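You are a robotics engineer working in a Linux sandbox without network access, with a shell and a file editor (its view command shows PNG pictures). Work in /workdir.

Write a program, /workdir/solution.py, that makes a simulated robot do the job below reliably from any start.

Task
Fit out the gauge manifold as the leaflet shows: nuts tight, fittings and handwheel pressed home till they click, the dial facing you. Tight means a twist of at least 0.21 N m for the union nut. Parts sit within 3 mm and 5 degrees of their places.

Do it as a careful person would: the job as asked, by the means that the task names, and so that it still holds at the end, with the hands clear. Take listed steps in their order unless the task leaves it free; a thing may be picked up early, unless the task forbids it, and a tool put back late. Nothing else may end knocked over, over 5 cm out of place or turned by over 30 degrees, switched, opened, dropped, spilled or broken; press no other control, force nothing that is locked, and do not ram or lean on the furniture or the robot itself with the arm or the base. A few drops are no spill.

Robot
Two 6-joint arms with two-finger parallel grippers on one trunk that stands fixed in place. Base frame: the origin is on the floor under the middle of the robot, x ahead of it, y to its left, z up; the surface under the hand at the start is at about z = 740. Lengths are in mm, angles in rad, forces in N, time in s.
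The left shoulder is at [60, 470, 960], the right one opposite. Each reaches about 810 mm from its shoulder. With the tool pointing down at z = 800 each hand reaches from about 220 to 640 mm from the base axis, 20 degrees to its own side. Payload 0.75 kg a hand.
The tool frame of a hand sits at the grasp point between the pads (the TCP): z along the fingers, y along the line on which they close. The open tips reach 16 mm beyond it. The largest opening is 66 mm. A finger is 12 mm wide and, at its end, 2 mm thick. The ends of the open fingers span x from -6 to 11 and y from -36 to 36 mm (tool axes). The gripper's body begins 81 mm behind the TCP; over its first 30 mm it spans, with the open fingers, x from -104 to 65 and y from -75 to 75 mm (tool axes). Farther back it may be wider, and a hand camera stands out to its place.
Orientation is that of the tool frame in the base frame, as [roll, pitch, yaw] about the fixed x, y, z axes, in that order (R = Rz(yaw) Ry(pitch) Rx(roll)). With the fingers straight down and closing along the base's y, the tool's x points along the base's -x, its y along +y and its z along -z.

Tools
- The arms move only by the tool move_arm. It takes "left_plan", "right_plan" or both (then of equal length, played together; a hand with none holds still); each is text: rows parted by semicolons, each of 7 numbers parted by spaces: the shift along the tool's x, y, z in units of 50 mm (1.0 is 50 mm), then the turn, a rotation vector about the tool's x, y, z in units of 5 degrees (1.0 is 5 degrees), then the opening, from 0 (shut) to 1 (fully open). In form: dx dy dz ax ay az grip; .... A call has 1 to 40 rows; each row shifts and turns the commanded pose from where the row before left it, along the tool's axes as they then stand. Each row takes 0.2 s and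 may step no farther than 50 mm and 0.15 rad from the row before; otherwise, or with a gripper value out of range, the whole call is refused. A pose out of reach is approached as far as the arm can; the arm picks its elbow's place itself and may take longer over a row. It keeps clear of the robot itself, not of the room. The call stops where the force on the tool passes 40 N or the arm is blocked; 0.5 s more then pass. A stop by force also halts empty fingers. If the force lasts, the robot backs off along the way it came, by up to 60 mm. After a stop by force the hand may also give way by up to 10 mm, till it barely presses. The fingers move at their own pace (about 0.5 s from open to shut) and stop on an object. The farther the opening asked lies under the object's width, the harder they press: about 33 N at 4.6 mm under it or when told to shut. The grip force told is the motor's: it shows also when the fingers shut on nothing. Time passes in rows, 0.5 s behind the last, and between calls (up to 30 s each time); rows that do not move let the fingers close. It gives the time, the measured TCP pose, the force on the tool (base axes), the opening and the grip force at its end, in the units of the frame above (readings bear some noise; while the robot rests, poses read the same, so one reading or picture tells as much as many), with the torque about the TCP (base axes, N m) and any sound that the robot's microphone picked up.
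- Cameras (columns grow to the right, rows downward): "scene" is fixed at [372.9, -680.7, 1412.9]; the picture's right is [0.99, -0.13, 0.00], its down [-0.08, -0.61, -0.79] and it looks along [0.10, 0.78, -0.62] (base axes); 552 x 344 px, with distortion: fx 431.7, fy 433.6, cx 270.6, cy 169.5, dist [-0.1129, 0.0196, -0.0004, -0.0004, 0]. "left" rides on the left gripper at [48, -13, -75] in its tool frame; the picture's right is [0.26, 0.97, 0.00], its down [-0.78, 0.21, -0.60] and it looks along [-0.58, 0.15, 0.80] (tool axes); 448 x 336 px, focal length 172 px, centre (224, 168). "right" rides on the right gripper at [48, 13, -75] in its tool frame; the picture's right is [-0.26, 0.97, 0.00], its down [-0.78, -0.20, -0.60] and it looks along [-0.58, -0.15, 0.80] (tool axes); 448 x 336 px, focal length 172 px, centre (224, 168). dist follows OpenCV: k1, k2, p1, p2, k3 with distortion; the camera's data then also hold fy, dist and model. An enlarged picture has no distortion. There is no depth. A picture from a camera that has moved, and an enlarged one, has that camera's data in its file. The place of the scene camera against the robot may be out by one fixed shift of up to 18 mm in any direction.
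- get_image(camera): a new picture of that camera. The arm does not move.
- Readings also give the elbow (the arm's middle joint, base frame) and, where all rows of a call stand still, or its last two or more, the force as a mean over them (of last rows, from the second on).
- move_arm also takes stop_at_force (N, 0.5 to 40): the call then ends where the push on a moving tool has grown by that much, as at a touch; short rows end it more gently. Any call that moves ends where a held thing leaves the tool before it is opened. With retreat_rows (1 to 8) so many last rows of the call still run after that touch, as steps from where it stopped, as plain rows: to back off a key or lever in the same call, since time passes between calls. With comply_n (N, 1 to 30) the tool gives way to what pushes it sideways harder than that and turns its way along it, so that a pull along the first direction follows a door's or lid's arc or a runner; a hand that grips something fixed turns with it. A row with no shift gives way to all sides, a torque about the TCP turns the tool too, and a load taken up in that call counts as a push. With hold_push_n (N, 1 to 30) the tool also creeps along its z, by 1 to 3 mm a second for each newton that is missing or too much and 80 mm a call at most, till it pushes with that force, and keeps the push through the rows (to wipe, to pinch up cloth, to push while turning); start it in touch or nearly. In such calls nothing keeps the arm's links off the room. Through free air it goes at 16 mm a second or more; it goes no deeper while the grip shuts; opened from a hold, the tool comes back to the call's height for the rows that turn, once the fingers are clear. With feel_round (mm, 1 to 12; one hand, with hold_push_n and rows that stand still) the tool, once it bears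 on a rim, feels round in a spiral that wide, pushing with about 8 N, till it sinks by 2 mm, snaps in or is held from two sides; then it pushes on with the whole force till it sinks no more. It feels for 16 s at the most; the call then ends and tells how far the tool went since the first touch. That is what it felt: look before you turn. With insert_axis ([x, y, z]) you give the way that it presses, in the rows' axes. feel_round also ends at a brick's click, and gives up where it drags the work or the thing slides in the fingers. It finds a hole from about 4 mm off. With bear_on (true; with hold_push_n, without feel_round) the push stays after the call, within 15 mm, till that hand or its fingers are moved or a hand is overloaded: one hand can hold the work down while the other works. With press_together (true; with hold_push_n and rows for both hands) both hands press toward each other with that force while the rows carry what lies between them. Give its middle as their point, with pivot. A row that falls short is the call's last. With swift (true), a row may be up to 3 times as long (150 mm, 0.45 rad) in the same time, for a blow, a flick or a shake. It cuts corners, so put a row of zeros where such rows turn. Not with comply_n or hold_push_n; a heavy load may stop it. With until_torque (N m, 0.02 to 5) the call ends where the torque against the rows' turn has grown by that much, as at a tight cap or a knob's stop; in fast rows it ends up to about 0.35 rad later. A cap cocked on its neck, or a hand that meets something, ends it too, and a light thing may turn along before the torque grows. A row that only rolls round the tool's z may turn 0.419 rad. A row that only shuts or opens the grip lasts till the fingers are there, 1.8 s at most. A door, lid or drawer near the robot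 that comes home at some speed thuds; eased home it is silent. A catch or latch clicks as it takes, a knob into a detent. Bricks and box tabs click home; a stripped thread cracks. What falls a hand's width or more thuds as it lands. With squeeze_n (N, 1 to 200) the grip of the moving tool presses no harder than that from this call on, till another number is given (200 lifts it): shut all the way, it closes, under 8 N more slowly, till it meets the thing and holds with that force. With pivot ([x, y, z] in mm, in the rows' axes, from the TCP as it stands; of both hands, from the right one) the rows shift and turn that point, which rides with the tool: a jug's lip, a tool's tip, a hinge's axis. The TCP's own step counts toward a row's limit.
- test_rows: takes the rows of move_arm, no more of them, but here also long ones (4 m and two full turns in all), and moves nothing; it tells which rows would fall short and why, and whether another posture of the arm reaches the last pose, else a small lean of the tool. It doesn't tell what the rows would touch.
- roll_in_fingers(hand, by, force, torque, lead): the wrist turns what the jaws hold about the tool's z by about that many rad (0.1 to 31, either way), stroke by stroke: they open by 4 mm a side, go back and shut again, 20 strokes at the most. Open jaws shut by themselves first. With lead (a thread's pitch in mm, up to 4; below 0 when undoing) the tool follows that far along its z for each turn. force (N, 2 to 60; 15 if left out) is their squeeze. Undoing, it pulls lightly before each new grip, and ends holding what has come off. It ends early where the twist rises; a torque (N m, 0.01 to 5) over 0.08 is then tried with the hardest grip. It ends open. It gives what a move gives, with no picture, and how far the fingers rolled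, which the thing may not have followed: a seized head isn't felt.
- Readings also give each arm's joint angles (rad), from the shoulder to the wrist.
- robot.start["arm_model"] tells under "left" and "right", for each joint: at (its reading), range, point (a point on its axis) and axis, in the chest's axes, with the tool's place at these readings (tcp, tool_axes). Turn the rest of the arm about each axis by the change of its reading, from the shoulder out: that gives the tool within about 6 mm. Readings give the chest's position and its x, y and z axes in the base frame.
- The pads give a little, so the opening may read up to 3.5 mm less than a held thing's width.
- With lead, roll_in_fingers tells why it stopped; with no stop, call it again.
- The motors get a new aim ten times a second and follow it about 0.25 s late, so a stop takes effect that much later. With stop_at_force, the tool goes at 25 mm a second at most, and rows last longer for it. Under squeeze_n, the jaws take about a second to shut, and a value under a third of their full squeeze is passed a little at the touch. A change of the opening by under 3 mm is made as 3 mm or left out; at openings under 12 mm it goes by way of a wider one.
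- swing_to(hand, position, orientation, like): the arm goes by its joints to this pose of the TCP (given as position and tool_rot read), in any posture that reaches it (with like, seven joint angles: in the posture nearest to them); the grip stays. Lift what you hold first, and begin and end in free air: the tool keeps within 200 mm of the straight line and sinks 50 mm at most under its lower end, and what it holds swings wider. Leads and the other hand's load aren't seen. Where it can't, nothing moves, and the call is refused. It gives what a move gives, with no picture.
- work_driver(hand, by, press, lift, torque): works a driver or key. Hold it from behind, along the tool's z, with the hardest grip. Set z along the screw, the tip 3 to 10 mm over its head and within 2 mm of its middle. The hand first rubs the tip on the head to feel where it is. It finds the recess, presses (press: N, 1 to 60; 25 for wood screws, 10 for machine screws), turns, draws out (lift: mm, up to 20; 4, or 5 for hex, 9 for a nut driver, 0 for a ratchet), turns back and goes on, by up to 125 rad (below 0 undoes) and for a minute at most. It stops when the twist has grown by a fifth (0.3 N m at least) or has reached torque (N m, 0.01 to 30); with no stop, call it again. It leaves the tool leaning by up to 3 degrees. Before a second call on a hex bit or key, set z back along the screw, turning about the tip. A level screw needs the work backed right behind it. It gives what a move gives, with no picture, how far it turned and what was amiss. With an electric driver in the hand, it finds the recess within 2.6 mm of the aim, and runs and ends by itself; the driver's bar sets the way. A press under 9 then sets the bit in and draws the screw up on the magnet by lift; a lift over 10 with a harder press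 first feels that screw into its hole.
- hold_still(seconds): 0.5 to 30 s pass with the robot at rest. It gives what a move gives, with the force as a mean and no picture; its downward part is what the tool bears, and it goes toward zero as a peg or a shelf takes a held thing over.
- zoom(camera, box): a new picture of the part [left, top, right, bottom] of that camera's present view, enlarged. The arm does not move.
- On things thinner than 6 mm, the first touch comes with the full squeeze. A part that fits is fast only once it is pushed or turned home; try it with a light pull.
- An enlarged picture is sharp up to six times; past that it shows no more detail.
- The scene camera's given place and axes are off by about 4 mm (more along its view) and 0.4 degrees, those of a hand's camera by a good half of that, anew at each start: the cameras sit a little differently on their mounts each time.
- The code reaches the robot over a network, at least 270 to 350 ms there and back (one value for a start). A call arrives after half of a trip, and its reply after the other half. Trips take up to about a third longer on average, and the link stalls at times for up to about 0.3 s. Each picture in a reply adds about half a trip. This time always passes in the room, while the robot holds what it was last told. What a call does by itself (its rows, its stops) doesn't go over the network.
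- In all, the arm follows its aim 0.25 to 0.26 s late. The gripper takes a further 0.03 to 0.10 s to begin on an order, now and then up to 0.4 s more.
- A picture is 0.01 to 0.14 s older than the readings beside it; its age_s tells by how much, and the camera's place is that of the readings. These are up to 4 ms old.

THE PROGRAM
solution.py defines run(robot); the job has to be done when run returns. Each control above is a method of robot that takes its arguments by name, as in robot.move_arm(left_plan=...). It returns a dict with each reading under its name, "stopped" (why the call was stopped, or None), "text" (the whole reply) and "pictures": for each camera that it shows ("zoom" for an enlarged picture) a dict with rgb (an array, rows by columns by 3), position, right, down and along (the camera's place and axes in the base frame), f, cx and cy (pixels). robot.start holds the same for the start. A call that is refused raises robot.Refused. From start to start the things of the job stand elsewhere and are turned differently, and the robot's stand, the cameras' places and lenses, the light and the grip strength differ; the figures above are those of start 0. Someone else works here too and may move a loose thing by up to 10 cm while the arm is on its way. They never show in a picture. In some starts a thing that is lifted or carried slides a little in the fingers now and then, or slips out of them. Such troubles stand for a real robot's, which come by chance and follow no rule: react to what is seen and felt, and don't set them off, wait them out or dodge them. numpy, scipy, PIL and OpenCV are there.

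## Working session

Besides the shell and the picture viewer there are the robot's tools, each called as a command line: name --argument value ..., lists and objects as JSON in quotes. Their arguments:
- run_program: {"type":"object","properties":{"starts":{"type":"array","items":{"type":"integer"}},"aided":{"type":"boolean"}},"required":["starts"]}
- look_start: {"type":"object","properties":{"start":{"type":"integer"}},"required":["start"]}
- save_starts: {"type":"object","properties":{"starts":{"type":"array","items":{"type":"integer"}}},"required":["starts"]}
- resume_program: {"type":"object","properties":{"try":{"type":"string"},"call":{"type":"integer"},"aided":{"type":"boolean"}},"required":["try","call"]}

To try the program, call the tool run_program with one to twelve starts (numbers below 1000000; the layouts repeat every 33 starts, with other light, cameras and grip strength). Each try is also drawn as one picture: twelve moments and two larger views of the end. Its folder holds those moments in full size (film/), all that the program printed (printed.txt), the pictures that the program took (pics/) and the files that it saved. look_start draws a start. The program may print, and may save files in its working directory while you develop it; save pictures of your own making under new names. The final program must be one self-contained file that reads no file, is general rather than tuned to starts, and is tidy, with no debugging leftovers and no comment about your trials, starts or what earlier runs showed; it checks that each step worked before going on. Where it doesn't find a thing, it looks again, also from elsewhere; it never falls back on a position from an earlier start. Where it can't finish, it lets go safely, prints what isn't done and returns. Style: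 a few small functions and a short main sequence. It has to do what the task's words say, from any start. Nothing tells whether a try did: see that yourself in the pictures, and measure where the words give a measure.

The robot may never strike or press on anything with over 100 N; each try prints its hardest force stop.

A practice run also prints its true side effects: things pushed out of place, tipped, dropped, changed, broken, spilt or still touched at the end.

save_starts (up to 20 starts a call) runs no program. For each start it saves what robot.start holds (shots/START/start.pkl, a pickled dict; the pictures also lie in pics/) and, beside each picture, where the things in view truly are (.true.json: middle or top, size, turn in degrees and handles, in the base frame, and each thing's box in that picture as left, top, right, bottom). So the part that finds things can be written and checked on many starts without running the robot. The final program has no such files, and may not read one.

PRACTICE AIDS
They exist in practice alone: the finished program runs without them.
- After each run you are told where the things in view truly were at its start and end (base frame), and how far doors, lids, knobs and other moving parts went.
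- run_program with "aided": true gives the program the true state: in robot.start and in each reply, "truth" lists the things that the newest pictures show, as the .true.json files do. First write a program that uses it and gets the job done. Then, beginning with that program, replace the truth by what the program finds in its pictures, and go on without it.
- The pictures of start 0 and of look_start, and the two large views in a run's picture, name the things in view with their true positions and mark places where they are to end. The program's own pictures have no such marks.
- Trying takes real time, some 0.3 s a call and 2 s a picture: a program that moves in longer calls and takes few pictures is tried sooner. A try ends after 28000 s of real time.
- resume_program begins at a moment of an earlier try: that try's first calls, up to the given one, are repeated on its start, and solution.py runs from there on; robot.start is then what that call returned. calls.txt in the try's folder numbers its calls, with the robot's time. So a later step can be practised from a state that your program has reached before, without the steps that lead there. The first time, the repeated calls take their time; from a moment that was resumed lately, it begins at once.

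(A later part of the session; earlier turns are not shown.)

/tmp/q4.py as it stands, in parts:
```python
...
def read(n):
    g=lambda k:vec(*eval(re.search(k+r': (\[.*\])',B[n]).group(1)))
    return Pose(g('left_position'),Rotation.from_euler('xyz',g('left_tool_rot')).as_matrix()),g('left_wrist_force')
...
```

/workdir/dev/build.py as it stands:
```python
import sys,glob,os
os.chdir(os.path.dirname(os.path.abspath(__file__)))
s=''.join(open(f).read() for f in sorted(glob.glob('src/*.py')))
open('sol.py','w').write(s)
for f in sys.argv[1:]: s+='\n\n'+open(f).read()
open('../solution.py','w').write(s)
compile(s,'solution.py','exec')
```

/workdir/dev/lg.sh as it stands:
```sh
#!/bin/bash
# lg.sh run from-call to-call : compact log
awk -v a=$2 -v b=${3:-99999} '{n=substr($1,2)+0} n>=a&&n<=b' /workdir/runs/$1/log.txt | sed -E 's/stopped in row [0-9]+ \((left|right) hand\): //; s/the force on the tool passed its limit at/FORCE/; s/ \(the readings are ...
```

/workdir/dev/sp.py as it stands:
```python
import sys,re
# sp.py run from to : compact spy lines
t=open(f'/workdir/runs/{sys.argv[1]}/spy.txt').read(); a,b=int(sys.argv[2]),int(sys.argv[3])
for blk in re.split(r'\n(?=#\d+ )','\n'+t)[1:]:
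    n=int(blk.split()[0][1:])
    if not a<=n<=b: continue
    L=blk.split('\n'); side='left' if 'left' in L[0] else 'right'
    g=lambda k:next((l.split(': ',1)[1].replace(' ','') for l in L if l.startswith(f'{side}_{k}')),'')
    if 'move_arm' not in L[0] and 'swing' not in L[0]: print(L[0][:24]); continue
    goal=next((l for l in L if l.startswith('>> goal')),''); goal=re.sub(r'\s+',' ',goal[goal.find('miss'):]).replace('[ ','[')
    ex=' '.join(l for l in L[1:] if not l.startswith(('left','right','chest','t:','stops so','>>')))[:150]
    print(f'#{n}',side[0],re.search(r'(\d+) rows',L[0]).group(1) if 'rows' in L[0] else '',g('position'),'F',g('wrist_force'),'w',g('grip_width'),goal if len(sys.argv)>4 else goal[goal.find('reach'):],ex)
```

run_program --starts '[25,58,91,200,233,31,64,97,20,22,60,54]' --aided true

```text
start 25: the program ran to its end; ended at 1809 s after 1078 calls; force stops 0; side effects: none; picture: runs/042_start25/film.png
truly, at the start (base frame, mm): sealing ferrule middle [483.0, 218.0, 746.0], turned 56.0 degrees; sealing ferrule middle [509.0, -24.0, 746.0], turned 172.0 degrees; sealing ferrule middle [533.0, 218.0, 746.0], turned 120.0 degrees; sealing ferrule middle [314.0, -132.0, 746.0], turned 21.0 degrees; union nut middle [366.0, 129.0, 749.0], turned 6.0 degrees; dial gauge middle [570.0, -40.0, 792.0], turned -90.0 degrees; union nut middle [506.0, 169.0, 749.0], turned 115.0 degrees; vacuum sensor middle [570.0, 100.0, 792.0], turned -90.0 degrees; union nut middle [641.0, -41.0, 749.0], turned -3.0 degrees; vent fitting middle [570.0, -110.0, 779.0], turned -90.0 degrees; union nut middle [282.0, -74.0, 749.0], turned 136.0 degrees; hose nozzle middle [570.0, 30.0, 783.0], turned -90.0 degrees; valve handwheel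 middle [561.0, -218.0, 752.0], turned 127.0 degrees
truly, at the end (base frame, mm): union nut middle [460.0, 120.0, 797.0], turned 147.0 degrees; dial gauge middle [460.0, 120.0, 826.0], turned -91.0 degrees; union nut middle [460.0, 54.0, 797.0], turned -160.0 degrees; vacuum sensor middle [460.0, 54.0, 826.0], turned -126.0 degrees; union nut middle [460.0, -78.0, 797.0], turned 124.0 degrees; vent fitting middle [460.0, -12.0, 813.0], turned -82.0 degrees; union nut middle [460.0, -12.0, 797.0], turned -30.0 degrees; hose nozzle middle [460.0, -78.0, 817.0], turned -115.0 degrees; valve handwheel middle [460.0, -140.0, 802.0], turned 140.0 degrees; wear plate middle [560.0, -635.0, 752.0], turned -90.0 degrees

start 58: the program ran to its end; ended at 1824 s after 1120 calls; force stops 0; side effects: none; picture: runs/042_start58/film.png
truly, at the start (base frame, mm): sealing ferrule middle [483.0, 218.0, 746.0], turned 56.0 degrees; sealing ferrule middle [509.0, -24.0, 746.0], turned 172.0 degrees; sealing ferrule middle [533.0, 218.0, 746.0], turned 120.0 degrees; sealing ferrule middle [314.0, -132.0, 746.0], turned 21.0 degrees; union nut middle [366.0, 129.0, 749.0], turned 6.0 degrees; dial gauge middle [570.0, -40.0, 792.0], turned -90.0 degrees; union nut middle [506.0, 169.0, 749.0], turned 115.0 degrees; vacuum sensor middle [570.0, 100.0, 792.0], turned -90.0 degrees; union nut middle [641.0, -41.0, 749.0], turned -3.0 degrees; vent fitting middle [570.0, -110.0, 779.0], turned -90.0 degrees; union nut middle [282.0, -74.0, 749.0], turned 136.0 degrees; hose nozzle middle [570.0, 30.0, 783.0], turned -90.0 degrees; valve handwheel middle [561.0, -218.0, 752.0], turned 127.0 degrees
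truly, at the end (base frame, mm): union nut middle [460.0, 120.0, 797.0], turned 171.0 degrees; dial gauge middle [460.0, 120.0, 826.0], turned -89.0 degrees; union nut middle [460.0, 54.0, 797.0], turned -95.0 degrees; vacuum sensor middle [460.0, 54.0, 826.0], turned -125.0 degrees; union nut middle [460.0, -78.0, 797.0], turned 87.0 degrees; vent fitting middle [460.0, -12.0, 813.0], turned -84.0 degrees; union nut middle [460.0, -12.0, 797.0], turned -35.0 degrees; hose nozzle middle [460.0, -78.0, 817.0], turned -116.0 degrees; valve handwheel middle [460.0, -140.0, 802.0], turned 141.0 degrees; wear plate middle [560.0, -635.0, 752.0], turned -90.0 degrees

start 91: the program ran to its end; ended at 1825 s after 1047 calls; force stops 0; side effects: none; picture: runs/042_start91/film.png
truly, at the start (base frame, mm): sealing ferrule middle [483.0, 218.0, 746.0], turned 56.0 degrees; sealing ferrule middle [509.0, -24.0, 746.0], turned 172.0 degrees; sealing ferrule middle [533.0, 218.0, 746.0], turned 120.0 degrees; sealing ferrule middle [314.0, -132.0, 746.0], turned 21.0 degrees; union nut middle [366.0, 129.0, 749.0], turned 6.0 degrees; dial gauge middle [570.0, -40.0, 792.0], turned -90.0 degrees; union nut middle [506.0, 169.0, 749.0], turned 115.0 degrees; vacuum sensor middle [570.0, 100.0, 792.0], turned -90.0 degrees; union nut middle [641.0, -41.0, 749.0], turned -3.0 degrees; vent fitting middle [570.0, -110.0, 779.0], turned -90.0 degrees; union nut middle [282.0, -74.0, 749.0], turned 136.0 degrees; hose nozzle middle [570.0, 30.0, 783.0], turned -90.0 degrees; valve handwheel middle [561.0, -218.0, 752.0], turned 127.0 degrees
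truly, at the end (base frame, mm): union nut middle [460.0, 120.0, 797.0], turned -140.0 degrees; dial gauge middle [460.0, 120.0, 826.0], turned -88.0 degrees; union nut middle [460.0, 54.0, 797.0], turned -159.0 degrees; vacuum sensor middle [460.0, 54.0, 826.0], turned -126.0 degrees; union nut middle [460.0, -78.0, 797.0], turned 146.0 degrees; vent fitting middle [460.0, -12.0, 813.0], turned -84.0 degrees; union nut middle [460.0, -12.0, 797.0], turned -34.0 degrees; hose nozzle middle [460.0, -78.0, 817.0], turned -116.0 degrees; valve handwheel middle [460.0, -140.0, 802.0], turned 140.0 degrees; wear plate middle [560.0, -635.0, 752.0], turned -90.0 degrees

start 200: the program ran to its end; ended at 1883 s after 1069 calls; force stops 1, the hardest at 40 N; side effects: none; picture: runs/042_start200/film.png
truly, at the start (base frame, mm): sealing ferrule middle [522.0, -6.0, 746.0], turned 60.0 degrees; sealing ferrule middle [418.0, -63.0, 746.0], turned 12.0 degrees; sealing ferrule middle [326.0, -61.0, 746.0], turned -153.0 degrees; sealing ferrule middle [383.0, 173.0, 746.0], turned 97.0 degrees; union nut middle [499.0, -99.0, 749.0], turned 80.0 degrees; dial gauge middle [570.0, -90.0, 792.0], turned -90.0 degrees; union nut middle [484.0, 143.0, 749.0], turned -64.0 degrees; vacuum sensor middle [570.0, 50.0, 792.0], turned -90.0 degrees; union nut middle [402.0, 111.0, 749.0], turned 21.0 degrees; vent fitting middle [570.0, -160.0, 779.0], turned -90.0 degrees; union nut middle [668.0, -99.0, 749.0], turned 25.0 degrees; hose nozzle middle [570.0, -20.0, 783.0], turned -90.0 degrees; valve handwheel middle [316.0, 70.0, 752.0], turned -136.0 degrees
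truly, at the end (base frame, mm): union nut middle [460.0, -62.0, 797.0], turned -26.0 degrees; dial gauge middle [460.0, 70.0, 826.0], turned -91.0 degrees; union nut middle [460.0, 4.0, 797.0], turned 136.0 degrees; vacuum sensor middle [460.0, 4.0, 826.0], turned -126.0 degrees; union nut middle [460.0, 70.0, 797.0], turned -129.0 degrees; vent fitting middle [460.0, -62.0, 813.0], turned -82.0 degrees; union nut middle [460.0, -128.0, 797.0], turned -21.0 degrees; hose nozzle middle [460.0, -128.0, 817.0], turned -88.0 degrees; valve handwheel middle [460.0, -190.0, 802.0], turned -165.0 degrees

start 233: the program ran to its end; ended at 1748 s after 1016 calls; force stops 0; side effects: none; picture: runs/042_start233/film.png
truly, at the start (base frame, mm): sealing ferrule middle [522.0, -7.0, 746.0], turned 60.0 degrees; sealing ferrule middle [418.0, -63.0, 746.0], turned 12.0 degrees; sealing ferrule middle [326.0, -61.0, 746.0], turned -153.0 degrees; sealing ferrule middle [383.0, 173.0, 746.0], turned 97.0 degrees; union nut middle [498.0, -99.0, 749.0], turned 80.0 degrees; dial gauge middle [570.0, -90.0, 792.0], turned -90.0 degrees; union nut middle [484.0, 143.0, 749.0], turned -64.0 degrees; vacuum sensor middle [570.0, 50.0, 792.0], turned -90.0 degrees; union nut middle [402.0, 111.0, 749.0], turned 21.0 degrees; vent fitting middle [570.0, -160.0, 779.0], turned -90.0 degrees; union nut middle [668.0, -100.0, 749.0], turned 25.0 degrees; hose nozzle middle [570.0, -20.0, 783.0], turned -90.0 degrees; valve handwheel middle [316.0, 70.0, 752.0], turned -136.0 degrees
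truly, at the end (base frame, mm): union nut middle [460.0, -62.0, 797.0], turned -22.0 degrees; dial gauge middle [460.0, 70.0, 826.0], turned -91.0 degrees; union nut middle [460.0, 4.0, 797.0], turned -163.0 degrees; vacuum sensor middle [460.0, 4.0, 826.0], turned -126.0 degrees; union nut middle [460.0, 70.0, 797.0], turned -144.0 degrees; vent fitting middle [460.0, -62.0, 813.0], turned -82.0 degrees; union nut middle [460.0, -128.0, 797.0], turned -17.0 degrees; hose nozzle middle [460.0, -128.0, 817.0], turned -91.0 degrees; valve handwheel middle [460.0, -190.0, 802.0], turned -165.0 degrees

start 31: the program ran to its end; ended at 1912 s after 1112 calls; force stops 0; side effects: none; picture: runs/042_start31/film.png
truly, at the start (base frame, mm): sealing ferrule middle [297.0, -29.0, 746.0], turned 8.0 degrees; sealing ferrule middle [423.0, 76.0, 746.0], turned 138.0 degrees; sealing ferrule middle [362.0, -155.0, 746.0], turned 116.0 degrees; sealing ferrule middle [496.0, -114.0, 746.0], turned -34.0 degrees; union nut middle [280.0, -216.0, 749.0], turned -87.0 degrees; dial gauge middle [570.0, -140.0, 792.0], turned -90.0 degrees; union nut middle [389.0, -57.0, 749.0], turned -136.0 degrees; vacuum sensor middle [570.0, 0.0, 792.0], turned -90.0 degrees; union nut middle [273.0, 22.0, 749.0], turned 5.0 degrees; vent fitting middle [570.0, -210.0, 779.0], turned -90.0 degrees; union nut middle [621.0, -87.0, 749.0], turned 133.0 degrees; hose nozzle middle [570.0, -70.0, 783.0], turned -90.0 degrees; valve handwheel middle [339.0, 18.0, 752.0], turned 155.0 degrees; leaflet middle [764.0, -164.0, 873.0], turned -89.0 degrees
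truly, at the end (base frame, mm): sealing ferrule middle [460.0, -46.0, 797.0], turned 107.0 degrees; union nut middle [460.0, -112.0, 797.0], turned 120.0 degrees; dial gauge middle [460.0, 20.0, 826.0], turned -92.0 degrees; union nut middle [460.0, -46.0, 797.0], turned 9.0 degrees; vacuum sensor middle [460.0, -46.0, 826.0], turned -101.0 degrees; union nut middle [460.0, 20.0, 797.0], turned -179.0 degrees; vent fitting middle [460.0, -112.0, 813.0], turned -72.0 degrees; union nut middle [460.0, -178.0, 797.0], turned -111.0 degrees; hose nozzle middle [460.0, -178.0, 817.0], turned -98.0 degrees; valve handwheel middle [460.0, -240.0, 802.0], turned 69.0 degrees

start 64: the program ran to its end; ended at 1850 s after 1036 calls; force stops 0; side effects: none; picture: runs/042_start64/film.png
truly, at the start (base frame, mm): sealing ferrule middle [297.0, -29.0, 746.0], turned 8.0 degrees; sealing ferrule middle [423.0, 76.0, 746.0], turned 138.0 degrees; sealing ferrule middle [362.0, -155.0, 746.0], turned 116.0 degrees; sealing ferrule middle [496.0, -114.0, 746.0], turned -34.0 degrees; union nut middle [280.0, -216.0, 749.0], turned -87.0 degrees; dial gauge middle [570.0, -140.0, 792.0], turned -90.0 degrees; union nut middle [389.0, -57.0, 749.0], turned -136.0 degrees; vacuum sensor middle [570.0, 0.0, 792.0], turned -90.0 degrees; union nut middle [273.0, 22.0, 749.0], turned 5.0 degrees; vent fitting middle [570.0, -210.0, 779.0], turned -90.0 degrees; union nut middle [621.0, -87.0, 749.0], turned 133.0 degrees; hose nozzle middle [570.0, -70.0, 783.0], turned -90.0 degrees; valve handwheel middle [339.0, 18.0, 752.0], turned 155.0 degrees; leaflet middle [764.0, -164.0, 873.0], turned -89.0 degrees
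truly, at the end (base frame, mm): sealing ferrule middle [460.0, -46.0, 797.0], turned 114.0 degrees; union nut middle [460.0, -112.0, 797.0], turned 101.0 degrees; dial gauge middle [460.0, 20.0, 826.0], turned -92.0 degrees; union nut middle [460.0, -46.0, 797.0], turned 14.0 degrees; vacuum sensor middle [460.0, -46.0, 826.0], turned -101.0 degrees; union nut middle [460.0, 20.0, 797.0], turned -173.0 degrees; vent fitting middle [460.0, -112.0, 813.0], turned -68.0 degrees; union nut middle [460.0, -178.0, 797.0], turned -112.0 degrees; hose nozzle middle [460.0, -178.0, 817.0], turned 170.0 degrees; valve handwheel middle [460.0, -240.0, 802.0], turned 126.0 degrees

start 97: the program ran to its end; ended at 1779 s after 1059 calls; force stops 0; side effects: none; picture: runs/042_start97/film.png
truly, at the start (base frame, mm): sealing ferrule middle [297.0, -29.0, 746.0], turned 8.0 degrees; sealing ferrule middle [423.0, 76.0, 746.0], turned 138.0 degrees; sealing ferrule middle [362.0, -155.0, 746.0], turned 116.0 degrees; sealing ferrule middle [496.0, -114.0, 746.0], turned -34.0 degrees; union nut middle [280.0, -216.0, 749.0], turned -87.0 degrees; dial gauge middle [570.0, -140.0, 792.0], turned -90.0 degrees; union nut middle [389.0, -57.0, 749.0], turned -136.0 degrees; vacuum sensor middle [570.0, 0.0, 792.0], turned -90.0 degrees; union nut middle [273.0, 22.0, 749.0], turned 5.0 degrees; vent fitting middle [570.0, -210.0, 779.0], turned -90.0 degrees; union nut middle [621.0, -86.0, 749.0], turned 133.0 degrees; hose nozzle middle [570.0, -70.0, 783.0], turned -90.0 degrees; valve handwheel middle [339.0, 18.0, 752.0], turned 155.0 degrees
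truly, at the end (base frame, mm): sealing ferrule middle [460.0, -46.0, 797.0], turned 114.0 degrees; union nut middle [460.0, -112.0, 797.0], turned 49.0 degrees; dial gauge middle [460.0, 20.0, 826.0], turned -91.0 degrees; union nut middle [460.0, -46.0, 797.0], turned 53.0 degrees; vacuum sensor middle [460.0, -46.0, 826.0], turned -101.0 degrees; union nut middle [460.0, 20.0, 797.0], turned -130.0 degrees; vent fitting middle [460.0, -112.0, 813.0], turned -67.0 degrees; union nut middle [460.0, -178.0, 797.0], turned -118.0 degrees; valve handwheel middle [460.0, -240.0, 802.0], turned 120.0 degrees

start 20: the program ran to its end; ended at 1680 s after 981 calls; force stops 0; side effects: none; picture: runs/042_start20/film.png
truly, at the start (base frame, mm): sealing ferrule middle [544.0, 207.0, 746.0], turned -129.0 degrees; sealing ferrule middle [335.0, -148.0, 746.0], turned 42.0 degrees; sealing ferrule middle [516.0, -65.0, 746.0], turned -147.0 degrees; sealing ferrule middle [366.0, 136.0, 746.0], turned -175.0 degrees; union nut middle [591.0, 208.0, 749.0], turned 21.0 degrees; dial gauge middle [570.0, -40.0, 792.0], turned -90.0 degrees; union nut middle [505.0, -157.0, 749.0], turned -169.0 degrees; vacuum sensor middle [570.0, 100.0, 792.0], turned -90.0 degrees; union nut middle [283.0, -78.0, 749.0], turned -86.0 degrees; vent fitting middle [570.0, -110.0, 779.0], turned -90.0 degrees; union nut middle [323.0, -25.0, 749.0], turned -165.0 degrees; hose nozzle middle [570.0, 30.0, 783.0], turned -90.0 degrees; valve handwheel middle [365.0, 55.0, 752.0], turned 39.0 degrees
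truly, at the end (base frame, mm): union nut middle [460.0, -78.0, 797.0], turned 177.0 degrees; dial gauge middle [460.0, 120.0, 826.0], turned -91.0 degrees; union nut middle [460.0, -12.0, 797.0], turned 26.0 degrees; vacuum sensor middle [460.0, 54.0, 826.0], turned -128.0 degrees; union nut middle [460.0, 54.0, 797.0], turned 142.0 degrees; vent fitting middle [460.0, -12.0, 813.0], turned -82.0 degrees; union nut middle [460.0, 120.0, 797.0], turned 62.0 degrees; hose nozzle middle [460.0, -78.0, 817.0], turned -112.0 degrees; valve handwheel middle [460.0, -140.0, 802.0], turned 20.0 degrees; wear plate middle [560.0, -635.0, 752.0], turned -90.0 degrees

start 22: the program ran to its end; ended at 1760 s after 1013 calls; force stops 0; side effects: none; picture: runs/042_start22/film.png
truly, at the start (base frame, mm): sealing ferrule middle [495.0, 265.0, 746.0], turned 169.0 degrees; sealing ferrule middle [369.0, 81.0, 746.0], turned 76.0 degrees; sealing ferrule middle [446.0, 314.0, 746.0], turned 77.0 degrees; sealing ferrule middle [382.0, 31.0, 746.0], turned -11.0 degrees; union nut middle [383.0, 276.0, 749.0], turned -94.0 degrees; dial gauge middle [570.0, 60.0, 792.0], turned -90.0 degrees; union nut middle [296.0, 290.0, 749.0], turned -83.0 degrees; vacuum sensor middle [570.0, 200.0, 792.0], turned -90.0 degrees; union nut middle [449.0, -166.0, 749.0], turned -59.0 degrees; vent fitting middle [570.0, -10.0, 779.0], turned -90.0 degrees; union nut middle [647.0, 177.0, 749.0], turned 97.0 degrees; hose nozzle middle [570.0, 130.0, 783.0], turned -90.0 degrees; valve handwheel middle [515.0, 123.0, 752.0], turned 92.0 degrees
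truly, at the end (base frame, mm): union nut middle [460.0, 220.0, 797.0], turned 51.0 degrees; dial gauge middle [460.0, 220.0, 826.0], turned -89.0 degrees; union nut middle [460.0, 154.0, 797.0], turned 127.0 degrees; vacuum sensor middle [460.0, 154.0, 826.0], turned -108.0 degrees; union nut middle [460.0, 88.0, 797.0], turned -92.0 degrees; vent fitting middle [460.0, 88.0, 813.0], turned -80.0 degrees; union nut middle [460.0, 22.0, 797.0], turned -154.0 degrees; hose nozzle middle [460.0, 22.0, 817.0], turned -109.0 degrees; valve handwheel middle [460.0, -40.0, 802.0], turned 35.0 degrees; wear plate middle [560.0, -535.0, 752.0], turned -90.0 degrees

start 60: the program ran to its end; ended at 1749 s after 1018 calls; force stops 0; side effects: none; picture: runs/042_start60/film.png
truly, at the start (base frame, mm): sealing ferrule middle [358.0, 274.0, 746.0], turned -8.0 degrees; sealing ferrule middle [362.0, 161.0, 746.0], turned -103.0 degrees; sealing ferrule middle [348.0, 90.0, 746.0], turned -40.0 degrees; sealing ferrule middle [624.0, 225.0, 746.0], turned 20.0 degrees; union nut middle [342.0, -42.0, 749.0], turned 132.0 degrees; dial gauge middle [570.0, 60.0, 792.0], turned -90.0 degrees; union nut middle [419.0, 260.0, 749.0], turned -147.0 degrees; vacuum sensor middle [570.0, 200.0, 792.0], turned -90.0 degrees; union nut middle [565.0, -114.0, 749.0], turned -146.0 degrees; vent fitting middle [570.0, -10.0, 779.0], turned -90.0 degrees; union nut middle [636.0, 101.0, 749.0], turned 89.0 degrees; hose nozzle middle [570.0, 130.0, 783.0], turned -90.0 degrees; valve handwheel middle [345.0, -111.0, 752.0], turned 35.0 degrees
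truly, at the end (base frame, mm): union nut middle [460.0, 154.0, 797.0], turned -10.0 degrees; dial gauge middle [460.0, 220.0, 826.0], turned -91.0 degrees; union nut middle [460.0, 220.0, 797.0], turned -64.0 degrees; vacuum sensor middle [460.0, 154.0, 826.0], turned -115.0 degrees; union nut middle [460.0, 88.0, 797.0], turned 19.0 degrees; vent fitting middle [460.0, 88.0, 813.0], turned -79.0 degrees; union nut middle [460.0, 22.0, 797.0], turned -114.0 degrees; hose nozzle middle [460.0, 22.0, 817.0], turned -115.0 degrees; valve handwheel middle [460.0, -40.0, 802.0], turned 30.0 degrees; wear plate middle [560.0, -535.0, 752.0], turned -90.0 degrees

start 54: the program ran to its end; ended at 1736 s after 1058 calls; force stops 0; side effects: none; picture: runs/042_start54/film.png
truly, at the start (base frame, mm): sealing ferrule middle [297.0, 34.0, 746.0], turned 75.0 degrees; sealing ferrule middle [295.0, -105.0, 746.0], turned -133.0 degrees; sealing ferrule middle [387.0, 82.0, 746.0], turned 22.0 degrees; sealing ferrule middle [629.0, 71.0, 746.0], turned -167.0 degrees; union nut middle [396.0, -129.0, 749.0], turned -23.0 degrees; dial gauge middle [570.0, -140.0, 792.0], turned -90.0 degrees; union nut middle [311.0, -52.0, 749.0], turned -13.0 degrees; vacuum sensor middle [570.0, 0.0, 792.0], turned -90.0 degrees; union nut middle [344.0, -244.0, 749.0], turned 164.0 degrees; vent fitting middle [570.0, -210.0, 779.0], turned -90.0 degrees; union nut middle [407.0, -291.0, 749.0], turned 46.0 degrees; hose nozzle middle [570.0, -70.0, 783.0], turned -90.0 degrees; valve handwheel middle [642.0, -94.0, 752.0], turned 155.0 degrees
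truly, at the end (base frame, mm): sealing ferrule middle [460.0, -46.0, 797.0], turned 57.0 degrees; union nut middle [460.0, -112.0, 797.0], turned -178.0 degrees; dial gauge middle [460.0, 20.0, 826.0], turned -88.0 degrees; union nut middle [460.0, 20.0, 797.0], turned 155.0 degrees; vacuum sensor middle [460.0, -46.0, 826.0], turned -99.0 degrees; union nut middle [460.0, -46.0, 797.0], turned 7.0 degrees; vent fitting middle [460.0, -112.0, 813.0], turned -76.0 degrees; union nut middle [460.0, -178.0, 797.0], turned -114.0 degrees; hose nozzle middle [460.0, -178.0, 817.0], turned -63.0 degrees; valve handwheel middle [460.0, -240.0, 802.0], turned -114.0 degrees
```

```bash
cd /workdir/dev; cat sumr.sh; ./sumr.sh 042 | cut -c1-700
```

```text
#!/bin/bash
# sumr.sh run : per-start summary
for d in /workdir/runs/$1_*; do echo "== ${d##*_} snaps $(grep -c 'snap' $d/spy.txt) heard: $(grep -o 'heard: [a-z ]*' $d/spy.txt | sort | uniq -c | tr -s ' \n' ' ') $(cat $d/printed.txt | head -3)"; grep "!!\|carried False" $d/log.txt | sed -E 's/stopped in row [0-9]+ \((left|right) hand\): //; s/the force on the tool passed its limit at/FORCE/; s/ \(the readings.*//; s/; the commanded.*//; s/!! Upset //' | tr '\n' ' ' | cut -c1-500; echo; done | grep -v '^$'
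== start20 snaps 10 heard:  10 heard: snap  
#518 the nut has shifted 
== start200 snaps 10 heard:  10 heard: snap  
#421 FORCE 40 N #906 the dial is not where it was 
== start22 snaps 10 heard:  10 heard: snap  
#935 the handwheel has shifted 
== start233 snaps 10 heard:  10 heard: snap  
#572 carried False 
== start25 snaps 10 heard:  10 heard: snap  
== start31 snaps 10 heard:  10 heard: snap  
#637 carried False #1053 the handwheel is not where it was 
== start54 snaps 10 heard:  10 heard: snap  
#190 the ferrule is not where it was 
== start58 snaps 10 heard:  10 heard: snap  
== start60 snaps 10 heard:  10 heard: snap  
#568 carried False 
== start64 snaps 10 heard:  10 heard: snap  
#572 carried False #582 the nut is not where it was 
== start91 snaps 10 heard:  10 heard: snap  
#613 carried False 
== start97 snaps 9 heard:  9 heard: snap  
```

```bash
cd /workdir/runs; for s in 25 58 91 200 233 31 64 97 20 22 60 54; do echo "== $s snaps $(grep -c 'heard: snap' 042_start$s/spy.txt) printed: $(cat 042_start$s/printed.txt)"; grep -E '!!' 042_start$s/log.txt | cut -c1-160; done; grep -n -E 'CARRY hose' -A9 042_start97/log.txt | cut -c1-260 | tail -32
```

```text
== 25 snaps 10 printed: 
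== 58 snaps 10 printed: 
== 91 snaps 10 printed: 
== 200 snaps 10 printed: 
#421 !! Upset stopped in row 2 (left hand): the force on the tool passed its limit at 40 N (the readings are from after the stop); the commanded pose is now the
#906 !! Upset the dial is not where it was
== 233 snaps 10 printed: 
== 31 snaps 10 printed: 
#1053 !! Upset the handwheel is not where it was
== 64 snaps 10 printed: 
#582 !! Upset the nut is not where it was
== 97 snaps 9 printed: 
== 20 snaps 10 printed: 
#518 !! Upset the nut has shifted
== 22 snaps 10 printed: 
#935 !! Upset the handwheel has shifted
== 60 snaps 10 printed: 
== 54 snaps 10 printed: 
#190 !! Upset the ferrule is not where it was
115:#713 CARRY hose [110.0,30.0,4.0] tilt 0 right cost 32 cant 0 tool 28/28 reach 554/404 to [0.0,-78.0,38.0]
116-#718 look hose n126 s0.81 True at [110.6,29.7,4.8] moved [0.6,-0.3,0.8] tilt 0.2 
117-#735 draw 1.8@-0/0.5 4.6@-0/0.4 4.8@-0/0.5 7.4@-2/0.3 7.7@-1/0.3 9.7@-2/0.4 10.7@-1/0.5 13.1@-3/0.5 15.0@-1/0.5 15.7@-1/0.4 18.2@-2/0.5 18.9@-1/0.5 23.7@-3/1.6
118-#737 hand hose n134 s0.87 moved(tool) [-0.1,-0.1,1.2] [0.0,-0.0,-0.0] w 16.6
119-#740 hand hose n137 s0.89 moved(tool) [-0.1,0.0,0.0] [-0.0,-0.2,0.0] w 16.6
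120-#777 push True 31.6@0/1.5 29.7@1/1.3 28.9@1/0.8 28.3@1/0.7 28.1@1/0.8 26.7@2/0.6 26.8@2/0.5 25.8@3/0.0 25.7@3/0.2 24.5@4/0.4 22.5@4/0.1 19.6@4/0.5 16.3@4/0.6 12.3@4/0.8 9.1@4/0.9 5.3@4/1.2 3.4@4/0.8 0.7@4/1.5 0.7@4/1.0 0.4@5/0.5 0.4@6/0.6 0.4@7/0.5 0.4@9/0
121-#781 look hose n113 s0.76 True at [-0.2,-78.2,37.6] moved [-0.2,-0.2,-0.4] tilt 0.2 
122-#781 carried True
123-#781 STEP 9 vent None real 1314s
124-#781 CARRY vent [110.0,-110.0,4.0] tilt 0 right cost 11 cant 0 tool 8/8 reach 551/520 to [0.0,-12.0,38.0]
```

```bash
cd /workdir/runs; grep -n 'heard: snap' 042_start97/spy.txt | cut -c1-60; grep -E 'STEP (8|9|10|11|12)|push|PRESS' 042_start97/log.txt | tail -14 | sed -E 's/^(.{30}).*(.{150})$/\1 ... \2/'; cd ../dev; ./lg.sh 042_start200 400 440 | cut -c1-400; python3 sp.py 042_start200 412 424 v | cut -c1-260; ./lg.sh 042_start200 895 960 | cut -c1-300
```

```text
14972:heard: snap
14996:>> push True 31.6@0/1.5 29.7@1/1.3 28.9@1/0.8 28.3@1/0
16387:heard: snap
18121:heard: snap
18145:>> push True 2.3@0/1.2 2.2@0/1.2 2.3@1/1.3 2.0@2/0.9 1
19535:heard: snap
19559:>> push True 29.2@0/0.9 28.1@0/1.0 27.8@0/1.1 26.4@1/0
20508:heard: snap
20532:>> push True 15.3@0/1.6 15.2@1/1.3 14.0@2/0.4 12.5@2/0
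#605 push True 1.4@0/0.2 1.2@0/0.3 0.2@1/0.7 -2.1@1/0.7 -1.4@1/1.4 -1.3@2/1.3
#645 push True 8.1@0/0.9 7.4@1/1.2 7.4@1/0.6 5.9@2/0.5 5.2@2/0.2 4.7@2/0.6 4.0@2/1.2 3.2@2/0.2 1.8@2/0.1 1.5@2/0.4 1.5@3/0.4 1.4@4/0.5 1.3@5/0.3 1.3@6/0.5
#713 STEP 8 hose None real 1237s
#777 push True 31.6@0/1.5 29.7 ... 0.6 12.3@4/0.8 9.1@4/0.9 5.3@4/1.2 3.4@4/0.8 0.7@4/1.5 0.7@4/1.0 0.4@5/0.5 0.4@6/0.6 0.4@7/0.5 0.4@9/0.6 0.4@10/0.6 0.2@12/1.1 -0.9@15/1.6!heard: snap
#781 STEP 9 vent None real 1314s
#846 push True 29.4@0/0.2 28.7 ...  0.9@2/0.9 0.9@3/0.9 0.9@4/0.4 0.8@5/0.7 0.9@6/0.4 0.5@7/0.1 0.4@7/1.1 0.5@9/0.9 0.3@10/0.8 0.3@12/0.7 -0.3@15/1.3 -1.2@15/1.8 -1.5@15/2.1 -1.5@15/2.1
#850 STEP 10 dial None real 1395s
#904 push False 27.2@0/1.1 24. ... 5@0/0.2 11.7@1/0.6 11.3@1/0.5 11.1@2/0.3 6.8@3/1.6 4.8@3/2.1 3.8@3/2.0 1.9@3/2.3 1.9@3/2.1 1.6@4/2.0 1.6@5/2.0 1.6@6/2.5 1.2@7/3.0 1.1@7/3.3 1.0@8/3.0
#908 PRESS left tool 24 reach 535
#934 push True 2.3@0/1.2 2.2@0/1.2 2.3@1/1.3 2.0@2/0.9 1.6@3/0.9 1.5@3/0.9 1.6@4/0.9 1.6@5/1.0 1.5@6/0.8 1.7@7/0.1 1.5@9/0.4 1.4@10/0.4 0.7@12/0.8!heard: snap
#938 STEP 11 sensor None real 1519s
#1004 push True 29.2@0/0.9 28. ... 10.6@3/0.9 10.6@4/0.3 10.6@5/0.6 10.7@6/0.3 10.5@7/0.4 4.2@9/4.6 1.9@9/2.7 1.4@9/2.7 0.9@9/2.4 0.7@9/2.5 0.5@10/2.8 0.5@12/2.8 -0.0@15/2.5!heard: snap
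#1008 STEP 12 handwheel None real 1618s
#1054 push True 15.3@0/1.6 15. ... @2/0.4 8.8@2/0.3 6.6@2/0.5 4.1@2/0.4 1.5@2/0.3 1.4@2/0.7 1.2@3/0.9 1.4@4/0.7 1.3@5/0.7 1.2@6/0.9 1.2@7/0.9 1.1@9/0.8 1.1@10/0.8 0.3@12/0.7!heard: snap
#408 stroke left 90/90 False w 30.5 -7 -2 2 7 -3 3 1 
#421 !! Upset FORCE 40 N
#421 recover 
#423 SCREW left tool 20 span 105
#424 reset left  [0.6,-0.1,0.9] w 38.6 
#412 l 2 [457.9,0.8,813.0] F [-8.7,12.8,3.1] w 30.5  
#413 l 3 [457.7,1.8,812.3] F [15.3,-20.2,-0.6] w 30.5 miss [-0.02 0.16 -0.29 0.05 0.4 -0.69] read-aim [-0.01 2.22 -0.24 0.56 0.64 -0.76] sense [1 -1 1 -1 -1 1] reach 571 
#414 l 3 [455.8,3.4,811.2] F [9.8,-14.9,1.5] w 30.7 miss [0.07 -0.09 0.13 -0.44 0.4 -1.28] read-aim [0.08 1.97 0.17 -0.14 0.61 -1.35] sense [1 -1 1 -1 -1 1] reach 565 
#415 l 2 [455.4,3.8,811.1] F [7.7,-11.5,1.9] w 31.0 miss [0.09 0.09 -0.35 -0.62 1.19 -1.14] read-aim [0.1 2.15 -0.3 -0.38 1.38 -1.21] sense [1 -1 1 -1 -1 1] reach 564 
#416 l 2 [454.7,5.0,810.8] F [8.6,-12.2,2.8] w 30.5 miss [-0. -0.26 0.33 -0.27 0.83 -0.72] read-aim [0.01 1.8 0.38 -0.1 1.02 -0.78] sense [1 -1 1 -1 -1 1] reach 563 
#417 l 2 [454.5,5.7,810.5] F [-4.2,2.6,14.8] w 30.0 miss [-0.05 -0.12 0.1 0.06 1.24 -1.42] read-aim [-0.05 -0.36 0.14 0.17 1.43 -1.49] sense [1 1 1 -1 -1 1] reach 562 
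#418 l 2 [454.3,6.8,809.6] F [-9.8,9.4,8.4] w 29.8 miss [-0.02 0.01 -0.1 0.03 1.63 -1.39] read-aim [-0.01 0.47 -0.05 0.07 1.81 -1.46] sense [1 0 1 -1 -1 1] reach 562 
#419 l 2 [454.3,8.0,809.6] F [-1.1,-0.3,3.2] w 29.8 miss [0.07 -0.12 0.15 0. 1.48 -1.53] read-aim [0.08 1.94 0.19 -0.03 1.66 -1.6 ] sense [1 -1 1 -1 -1 1] reach 561 
#420 l 2 [454.3,8.5,809.5] F [-19.7,24.3,10.5] w 29.8 miss [0.04 -0.17 0.17 0.17 1.7 -1.81] read-aim [0.04 -0.41 0.72 0.08 1.88 -1.88] sense [1 1 -1 -1 -1 1] reach 563 
#421 l 2 [454.4,9.7,809.4] F [2.4,-4.6,5.5] w 29.5  stopped in row 2 (left hand): the force on the tool passed its limit at 40 N (the readings are from after the stop); the commanded pose is now the mea
#422 l 2 [454.2,9.4,809.4] F [1.0,-0.8,0.1] w 38.6  
#423 l 6 [457.7,7.7,859.9] F [0.2,1.1,-6.5] w 38.6 miss [-0.06 -0.99 0.1 0.48 -0.73 -0.25] read-aim [0.09 1.47 0.91 0.13 -0.5 0.03] sense [0 -1 -1 1 1 -1] reach 568 
#424 l  [458.5,7.6,860.6] F [4.0,-4.8,0.2] w 38.6  
#896 look vent n78 s0.90 True at [-0.3,-11.8,36.8] moved [-0.1,-0.1,-1.2] tilt 0.5 
#896 carried True
#896 STEP 10 dial None real 1513s
#896 CARRY dial [-171.7,51.6,10.9] tilt 90 right cost 83 cant 1 tool 46/48 reach 396/558 to [0.0,120.0,38.0]
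#901 look dial n2 s0.01 False at [-171.3,52.0,11.0] moved [0.4,0.4,0.0] tilt 89.8 yaw 1.2
#906 look dial n0 s0.00 False at [-171.7,51.6,10.9] moved [0.0,0.0,0.0] tilt 89.7 yaw -1.9
#906 !! Upset the dial is not where it was
#906 recover 
#910 look dial n0 s0.00 False at [-171.7,51.6,10.9] moved [0.0,0.0,0.0] tilt 89.7 yaw -1.9
#911 spot [-181.4,-58.3] dial n186 s0.87 [-201.4,-24.5,11.1] tilt 90 missing []
#911 searched s110,100 h-143,121 d-201,-25 missing []
#911 CARRY dial [-201.4,-24.5,11.1] tilt 90 right cost 88 cant 1 tool 32/60 reach 350/556 to [0.0,120.0,38.0]
#912 reset right  [0.4,1.4,0.9] w 66.0 
#917 look dial n148 s0.78 True at [-200.6,-24.6,11.1] moved [0.8,-0.1,-0.0] tilt 89.8 yaw 17.8
#923 hand dial n131 s0.81 moved(tool) [-0.2,-0.0,2.4] [-0.2,-0.3,-0.1] w 48.0
#926 hand dial n121 s0.75 moved(tool) [0.5,-0.2,-0.4] [0.5,1.0,0.3] w 48.0
#947 push True 25.8@0/0.7 23.5@0/1.2 18.9@0/1.1 14.8@0/0.2 12.1@0/0.3 10.2@0/0.1 7.5@0/0.4 4.2@0/0.3 3.9@0/0.5 1.5@1/0.4 1.4@1/0.8 1.3@2/0.8 1.2@3/0.6 1.1@4/0.6 1.0@5/0.2 1.2@6/1.1 0.5@7/1.2!heard: snap
#951 look dial n144 s0.82 True at [-0.6,120.7,37.5] moved [-0.6,0.7,-0.5] tilt 0.9 yaw -1.7
#951 carried True
#951 STEP 11 sensor None real 1623s
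#951 CARRY sensor [110.0,100.0,4.0] tilt 0 left cost 39 cant 0 tool 32/32 reach 555/529 to [0.0,54.0,38.0]
#957 look sensor n164 s0.94 True at [110.2,100.1,3.7] moved [0.2,0.1,-0.3] tilt 0.3 
```

```bash
cd /workdir/dev; for a in "233 535 600" "31 595 665" "60 530 600" "64 535 625" "91 575 645"; do set -- $a; echo "== $1"; ./lg.sh 042_start$1 $2 $3 | grep -v stroke | cut -c1-330; done
```

```text
== 233
#555 draw -0.6@-0/1.0 0.6@-2/0.6 2.3@-3/0.9 4.6@-2/1.0 4.4@-1/1.0 6.8@-2/1.1 7.5@-1/0.9 9.3@-3/0.8 10.9@-1/0.6 10.8@-1/1.3 12.3@-2/0.7 13.6@-1/0.7 15.1@-3/1.1 19.1@-4/1.4 23.0@-2/1.1
#557 hand dial n141 s0.81 moved(tool) [0.7,-1.2,-1.1] [0.7,0.9,-0.2] w 47.9
#560 hand dial n128 s0.72 moved(tool) [-0.0,-0.2,1.4] [0.2,-0.2,0.2] w 47.9
#568 push True 3.2@0/0.9 1.3@1/0.4 -2.0@1/3.0 -1.9@1/1.9 -1.9@2/1.8
#572 look dial n187 s0.87 True at [-169.4,50.5,11.2] moved [4.6,-1.1,0.2] tilt 89.6 yaw 11.6
#572 carried False
#572 CARRY nut [208.8,-49.5,1.1] tilt 0 right cost 73 cant -0 tool 46/46 reach 573/537 to [0.0,-78.0,51.7]
#577 look nut n131 s0.73 True at [207.3,-50.6,1.6] moved [-1.5,-1.1,0.5] tilt 0.6 
#586 hand nut n111 s0.79 moved(tool) [0.1,0.4,-0.5] [-0.3,-0.2,0.3] w 31.0
#589 hand nut n125 s0.86 moved(tool) [-0.4,-0.3,0.6] [0.2,-0.4,-0.2] w 31.0
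== 31
#596 look nut n104 s0.89 True at [-0.2,-12.6,48.0] moved [-0.2,-0.6,-0.0] tilt 0.5 
#596 STEP 7 nut hose real 1055s
#596 CARRY dial [110.0,-40.0,4.0] tilt 0 right cost 142 cant 4 tool 44/46 reach 491/411 to [-174.0,61.6,11.0]
#601 look dial n151 s0.84 True at [110.9,-40.5,3.9] moved [0.9,-0.5,-0.1] tilt 0.1 yaw -0.1
#617 draw 0.1@-0/0.1 2.2@-2/0.5 3.4@-1/0.2 7.2@-2/0.6 9.5@-1/0.7 10.8@-1/0.2 13.9@-2/0.5 16.2@-1/0.5 17.6@-1/0.3 21.0@-2/0.6 23.5@-1/0.4
#619 hand dial n153 s0.85 moved(tool) [-0.0,-1.0,-0.4] [0.5,-0.1,-0.4] w 47.8
#622 hand dial n130 s0.72 moved(tool) [-0.2,-0.2,1.6] [0.4,-0.3,0.5] w 47.8
#633 push True 0.9@0/0.3 -0.4@0/0.4 -1.3@0/0.8 -0.9@0/1.3 -0.5@1/1.5 -0.4@2/1.2
#637 look dial n184 s0.86 True at [-171.5,60.1,11.0] moved [2.5,-1.5,0.0] tilt 89.7 yaw 7.3
#637 carried False
#637 CARRY nut [162.7,14.4,2.6] tilt 0 right cost 77 cant -0 tool 38/38 reach 566/484 to [0.0,-78.0,51.7]
#642 look nut n146 s0.81 True at [160.8,12.5,1.2] moved [-1.8,-1.9,-1.4] tilt 0.5 
#647 hand nut n123 s0.83 moved(tool) [0.7,0.1,-0.9] [0.1,0.0,-0.1] w 30.6
#650 hand nut n127 s0.85 moved(tool) [0.1,0.2,-0.0] [-0.2,0.1,0.1] w 30.6
#665 push True 5.7@0/0.3 4.9@0/0.3 4.9@0/0.3 3.9@1/0.9 3.9@1/0.8 1.2@2/1.8 0.9@2/1.7 1.0@3/1.7 0.8@4/1.7 0.8@5/1.7 0.6@6/1.4
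== 60
#531 look hose n120 s0.77 True at [110.9,30.1,3.6] moved [0.9,0.1,-0.4] tilt 0.9 
#546 draw 0.3@-0/0.9 3.2@-2/1.1 4.1@-1/1.2 5.6@-2/1.6 9.2@-4/2.3 13.3@-2/2.2 15.1@-1/1.9 17.1@-0/1.5 18.4@-0/1.3 22.4@-2/1.9 26.3@-1/2.3
#548 hand hose n105 s0.83 moved(tool) [0.5,0.3,-0.2] [-0.0,0.6,0.0] w 16.6
#552 hand hose n102 s0.80 moved(tool) [-0.1,-0.1,0.1] [-0.0,-0.1,0.0] w 16.6
#564 push True -1.1@0/0.5 -2.0@0/0.8 -2.3@0/0.8 -2.1@1/1.0 -2.2@2/0.8
#568 look hose n131 s0.86 True at [-172.8,-132.2,9.0] moved [-3.3,1.6,-0.0] tilt 90.3 
#568 carried False
#568 CARRY nut [175.8,0.2,0.5] tilt 0 left cost 76 cant -0 tool 38/38 reach 567/475 to [0.0,-78.0,51.7]
#573 look nut n145 s0.80 True at [174.8,0.8,0.9] moved [-1.0,0.6,0.4] tilt 0.9 
#579 hand nut n115 s0.80 moved(tool) [-0.0,-0.3,-0.1] [0.0,-0.2,-0.0] w 30.7
#582 hand nut n121 s0.85 moved(tool) [0.0,0.1,-0.1] [-0.1,-0.1,0.1] w 30.7
#600 push True 6.5@0/0.8 5.9@0/0.4 4.7@0/0.3 4.7@0/0.4 4.5@1/0.2 1.1@2/1.4 0.6@2/1.3 0.8@2/0.9 0.7@3/1.0 0.7@4/0.9 0.7@5/1.0 0.7@6/1.0
== 64
#552 draw 2.1@-0/0.1 2.8@-0/0.4 5.8@-2/0.2 6.9@-1/0.1 10.1@-2/0.5 13.4@-1/1.2 15.5@-1/1.1 18.0@-0/1.0 20.6@-0/0.7 22.7@-0/1.0 25.5@-0/0.1
#554 hand dial n149 s0.84 moved(tool) [0.4,-0.5,0.5] [0.2,-0.9,-0.1] w 47.8
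#557 hand dial n117 s0.65 moved(tool) [-0.0,-0.2,1.6] [0.3,-0.1,0.6] w 47.8
#568 push True 0.7@0/1.4 -0.3@0/0.4 -0.8@0/0.3 -0.1@0/1.0 -0.9@1/0.8 -1.2@1/0.7 -1.2@2/0.7
#572 look dial n190 s0.87 True at [-171.0,61.1,10.8] moved [3.0,-0.5,-0.2] tilt 89.6 yaw -9.8
#572 carried False
#572 CARRY nut [162.4,14.0,2.4] tilt 0 right cost 76 cant -0 tool 38/38 reach 566/484 to [0.0,-78.0,51.7]
#577 look nut n71 s0.41 False at [156.5,32.3,2.8] moved [-5.9,18.3,0.4] tilt 0.5 
#582 look nut n21 s0.11 False at [154.3,22.4,2.4] moved [-8.1,8.3,-0.0] tilt 0.1 
#582 !! Upset the nut is not where it was
#582 recover 
#586 look nut n17 s0.09 False at [153.8,21.9,2.3] moved [-8.6,7.9,-0.1] tilt 0.1 
#587 spot [181.3,61.5] nut n141 s0.84 [172.2,61.7,0.8] tilt 0 missing []
#587 searched v110,-110 d-171,61 h110,30 s110,100 h-120,120 n172,62 missing []
#587 CARRY hose [110.0,30.0,4.0] tilt 0 right cost 103 cant 0 tool 44/46 reach 510/524 to [-169.5,-143.8,9.0]
#588 reset right  [-0.2,0.7,1.0] w 65.8 
#593 look hose n126 s0.82 True at [111.6,29.4,4.2] moved [1.6,-0.6,0.2] tilt 0.6 
#616 draw 2.0@-0/0.8 3.1@-0/0.7 5.9@-2/0.4 7.4@-1/0.2 7.3@-0/0.6 9.4@-2/0.1 9.9@-1/0.7 11.7@-2/0.6 12.8@-1/0.4 15.2@-3/0.2 16.4@-1/0.8 19.9@-3/0.3 23.4@-1/1.1
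#618 hand hose n111 s0.87 moved(tool) [-0.1,-0.0,0.9] [-0.2,0.5,0.2] w 16.6
#621 hand hose n142 s0.90 moved(tool) [-0.1,-0.1,0.1] [-0.0,-0.1,0.0] w 16.6
== 91
#595 draw -0.9@-0/1.2 -0.3@-2/1.0 1.5@-3/0.2 1.6@-2/0.2 2.9@-3/0.4 5.5@-4/1.0 6.7@-2/0.2 9.7@-4/1.3 9.5@-2/1.2 12.0@-3/1.6 11.4@-2/0.7 14.1@-3/1.0 14.4@-2/0.6 15.2@-3/0.6 23.1@-5/2.7
#597 hand dial n127 s0.80 moved(tool) [1.3,-0.8,-3.7] [0.6,4.0,-0.8] w 47.7
#600 hand dial n128 s0.81 moved(tool) [-0.1,-0.1,0.1] [0.5,-0.2,0.3] w 47.7
#609 push True 2.7@0/1.4 2.0@1/1.4 -1.2@1/1.6 -0.8@1/1.7 -0.8@2/2.3
#613 look dial n162 s0.85 True at [-170.7,-51.9,11.4] moved [3.3,-0.4,0.4] tilt 90.0 yaw -29.8
#613 carried False
#613 CARRY nut [181.9,-40.1,1.3] tilt 0 right cost 79 cant 0 tool 44/44 reach 579/538 to [0.0,-78.0,51.7]
#617 look nut n143 s0.80 True at [179.1,-41.2,0.7] moved [-2.9,-1.1,-0.6] tilt 1.0 
#624 hand nut n119 s0.82 moved(tool) [-0.4,0.2,0.2] [0.1,-1.0,-0.1] w 31.2
#627 hand nut n122 s0.84 moved(tool) [0.0,0.1,-0.0] [0.1,-0.0,-0.1] w 31.2
#642 push True 7.0@0/0.2 4.9@1/1.5 4.4@1/1.6 4.0@1/1.7 1.7@2/1.9 1.6@2/2.0 1.6@3/2.1 1.5@4/2.0 1.1@5/2.1 1.5@5/2.3 1.4@6/2.1
```

```bash
cd /workdir/dev; python3 build.py; cp -r src src_043; cd ..; md5sum solution.py; wc -l solution.py; awk 'length>120' solution.py | wc -l; grep -n -E 'open\(|pickle|truth|SPY|print\(|import ' solution.py; python3 - <<'E'
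import ast,re
s=open('/workdir/solution.py').read(); t=ast.parse(s)
names=[n.name for n in ast.walk(t) if isinstance(n,(ast.FunctionDef,ast.ClassDef))]+[x.id for n in t.body if isinstance(n,ast.Assign) for x in ast.walk(n.targets[0]) if isinstance(x,ast.Name)]
print('unused:',[n for n in names if len(re.findall(r'\b'+n+r'\b',s))<2 and not n.startswith('__')])
E
diff -r dev/src_040 dev/src
```

```text
0b8e956e5442980ab6833ac1f1158e26  solution.py
1921 solution.py
0
7:from contextlib import suppress
8:from dataclasses import dataclass
9:from functools import cache
10:from itertools import combinations, product
12:import cv2
13:import numpy as np
14:from scipy.ndimage import gaussian_filter1d
15:from scipy.spatial.transform import Rotation
1920:        print(f"Stopped: {reason}. Not done: {undone}")
unused: []
diff -r dev/src_040/45_plan.py dev/src/45_plan.py
10c10
< FINGER_GAP, FINGER_EDGE = 4.5, vec(8, 0, TIP_Z)
---
> FINGER_GAP, FINGER_EDGE, HAND_CAMERA = 4.5, vec(8, 0, TIP_Z), vec(48, 0, -75)
37a38,43
> def blindness(hold):
>     """A cost for a hold on the dial whose case hides its stem, as only the stem shows how it is turned."""
>     stem = lattice([0], [0], np.arange(0, 40, 2))
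>     return 100 * hidden(hold @ HAND_CAMERA, stem, Part("dial", upright([0, 0, 0])).solids()[1:]).mean() ** 3
> 
> 
43c49,50
<         ways = [(0, rim_hold(yaw, tilt)) for tilt in range(-136, 137, 4) for yaw in range(-180, 180, 8)]
---
>         poses = [rim_hold(yaw, tilt) for tilt in range(-136, 137, 4) for yaw in range(-180, 180, 8)]
>         ways = [(blindness(pose), pose) for pose in poses]
181,182c188,189
< def way_stations(cell, part, count=1):
<     """For each of a part's rests, upright first, the seats where it can be put down to be taken anew."""
---
> def way_stations(cell, part, count=1, share=1.0):
>     """For each of a part's rests, or a share of that tilt, the seats where it can be put down to be taken anew."""
185c192
<         yield [Seat(resting(part.kind, tilt, heading, spot))
---
>         yield [Seat(resting(part.kind, share * tilt, heading, spot))
diff -r dev/src_040/50_moves.py dev/src/50_moves.py
183c183
<     """Put the held part down on the bench or back in the rack; if it won't go so, then just as it is held."""
---
>     """Put the held part down on the bench: at rest, else a fitting at a slant, else just as it is held."""
185,187c185,186
<     seats = [] if anyhow else [seat for stations in way_stations(cell, part, None) for seat in stations]
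<     if part.kind in SLOTS and not anyhow:
<         seats.append(Seat(in_slot(part.kind), 21, 5))
---
>     shares = [] if anyhow else [1, 0.85, 0.7, 0.55] if part.kind in SLOTS else [1]
>     seats = [seat for share in shares for stations in way_stations(cell, part, None, share) for seat in stations]
```

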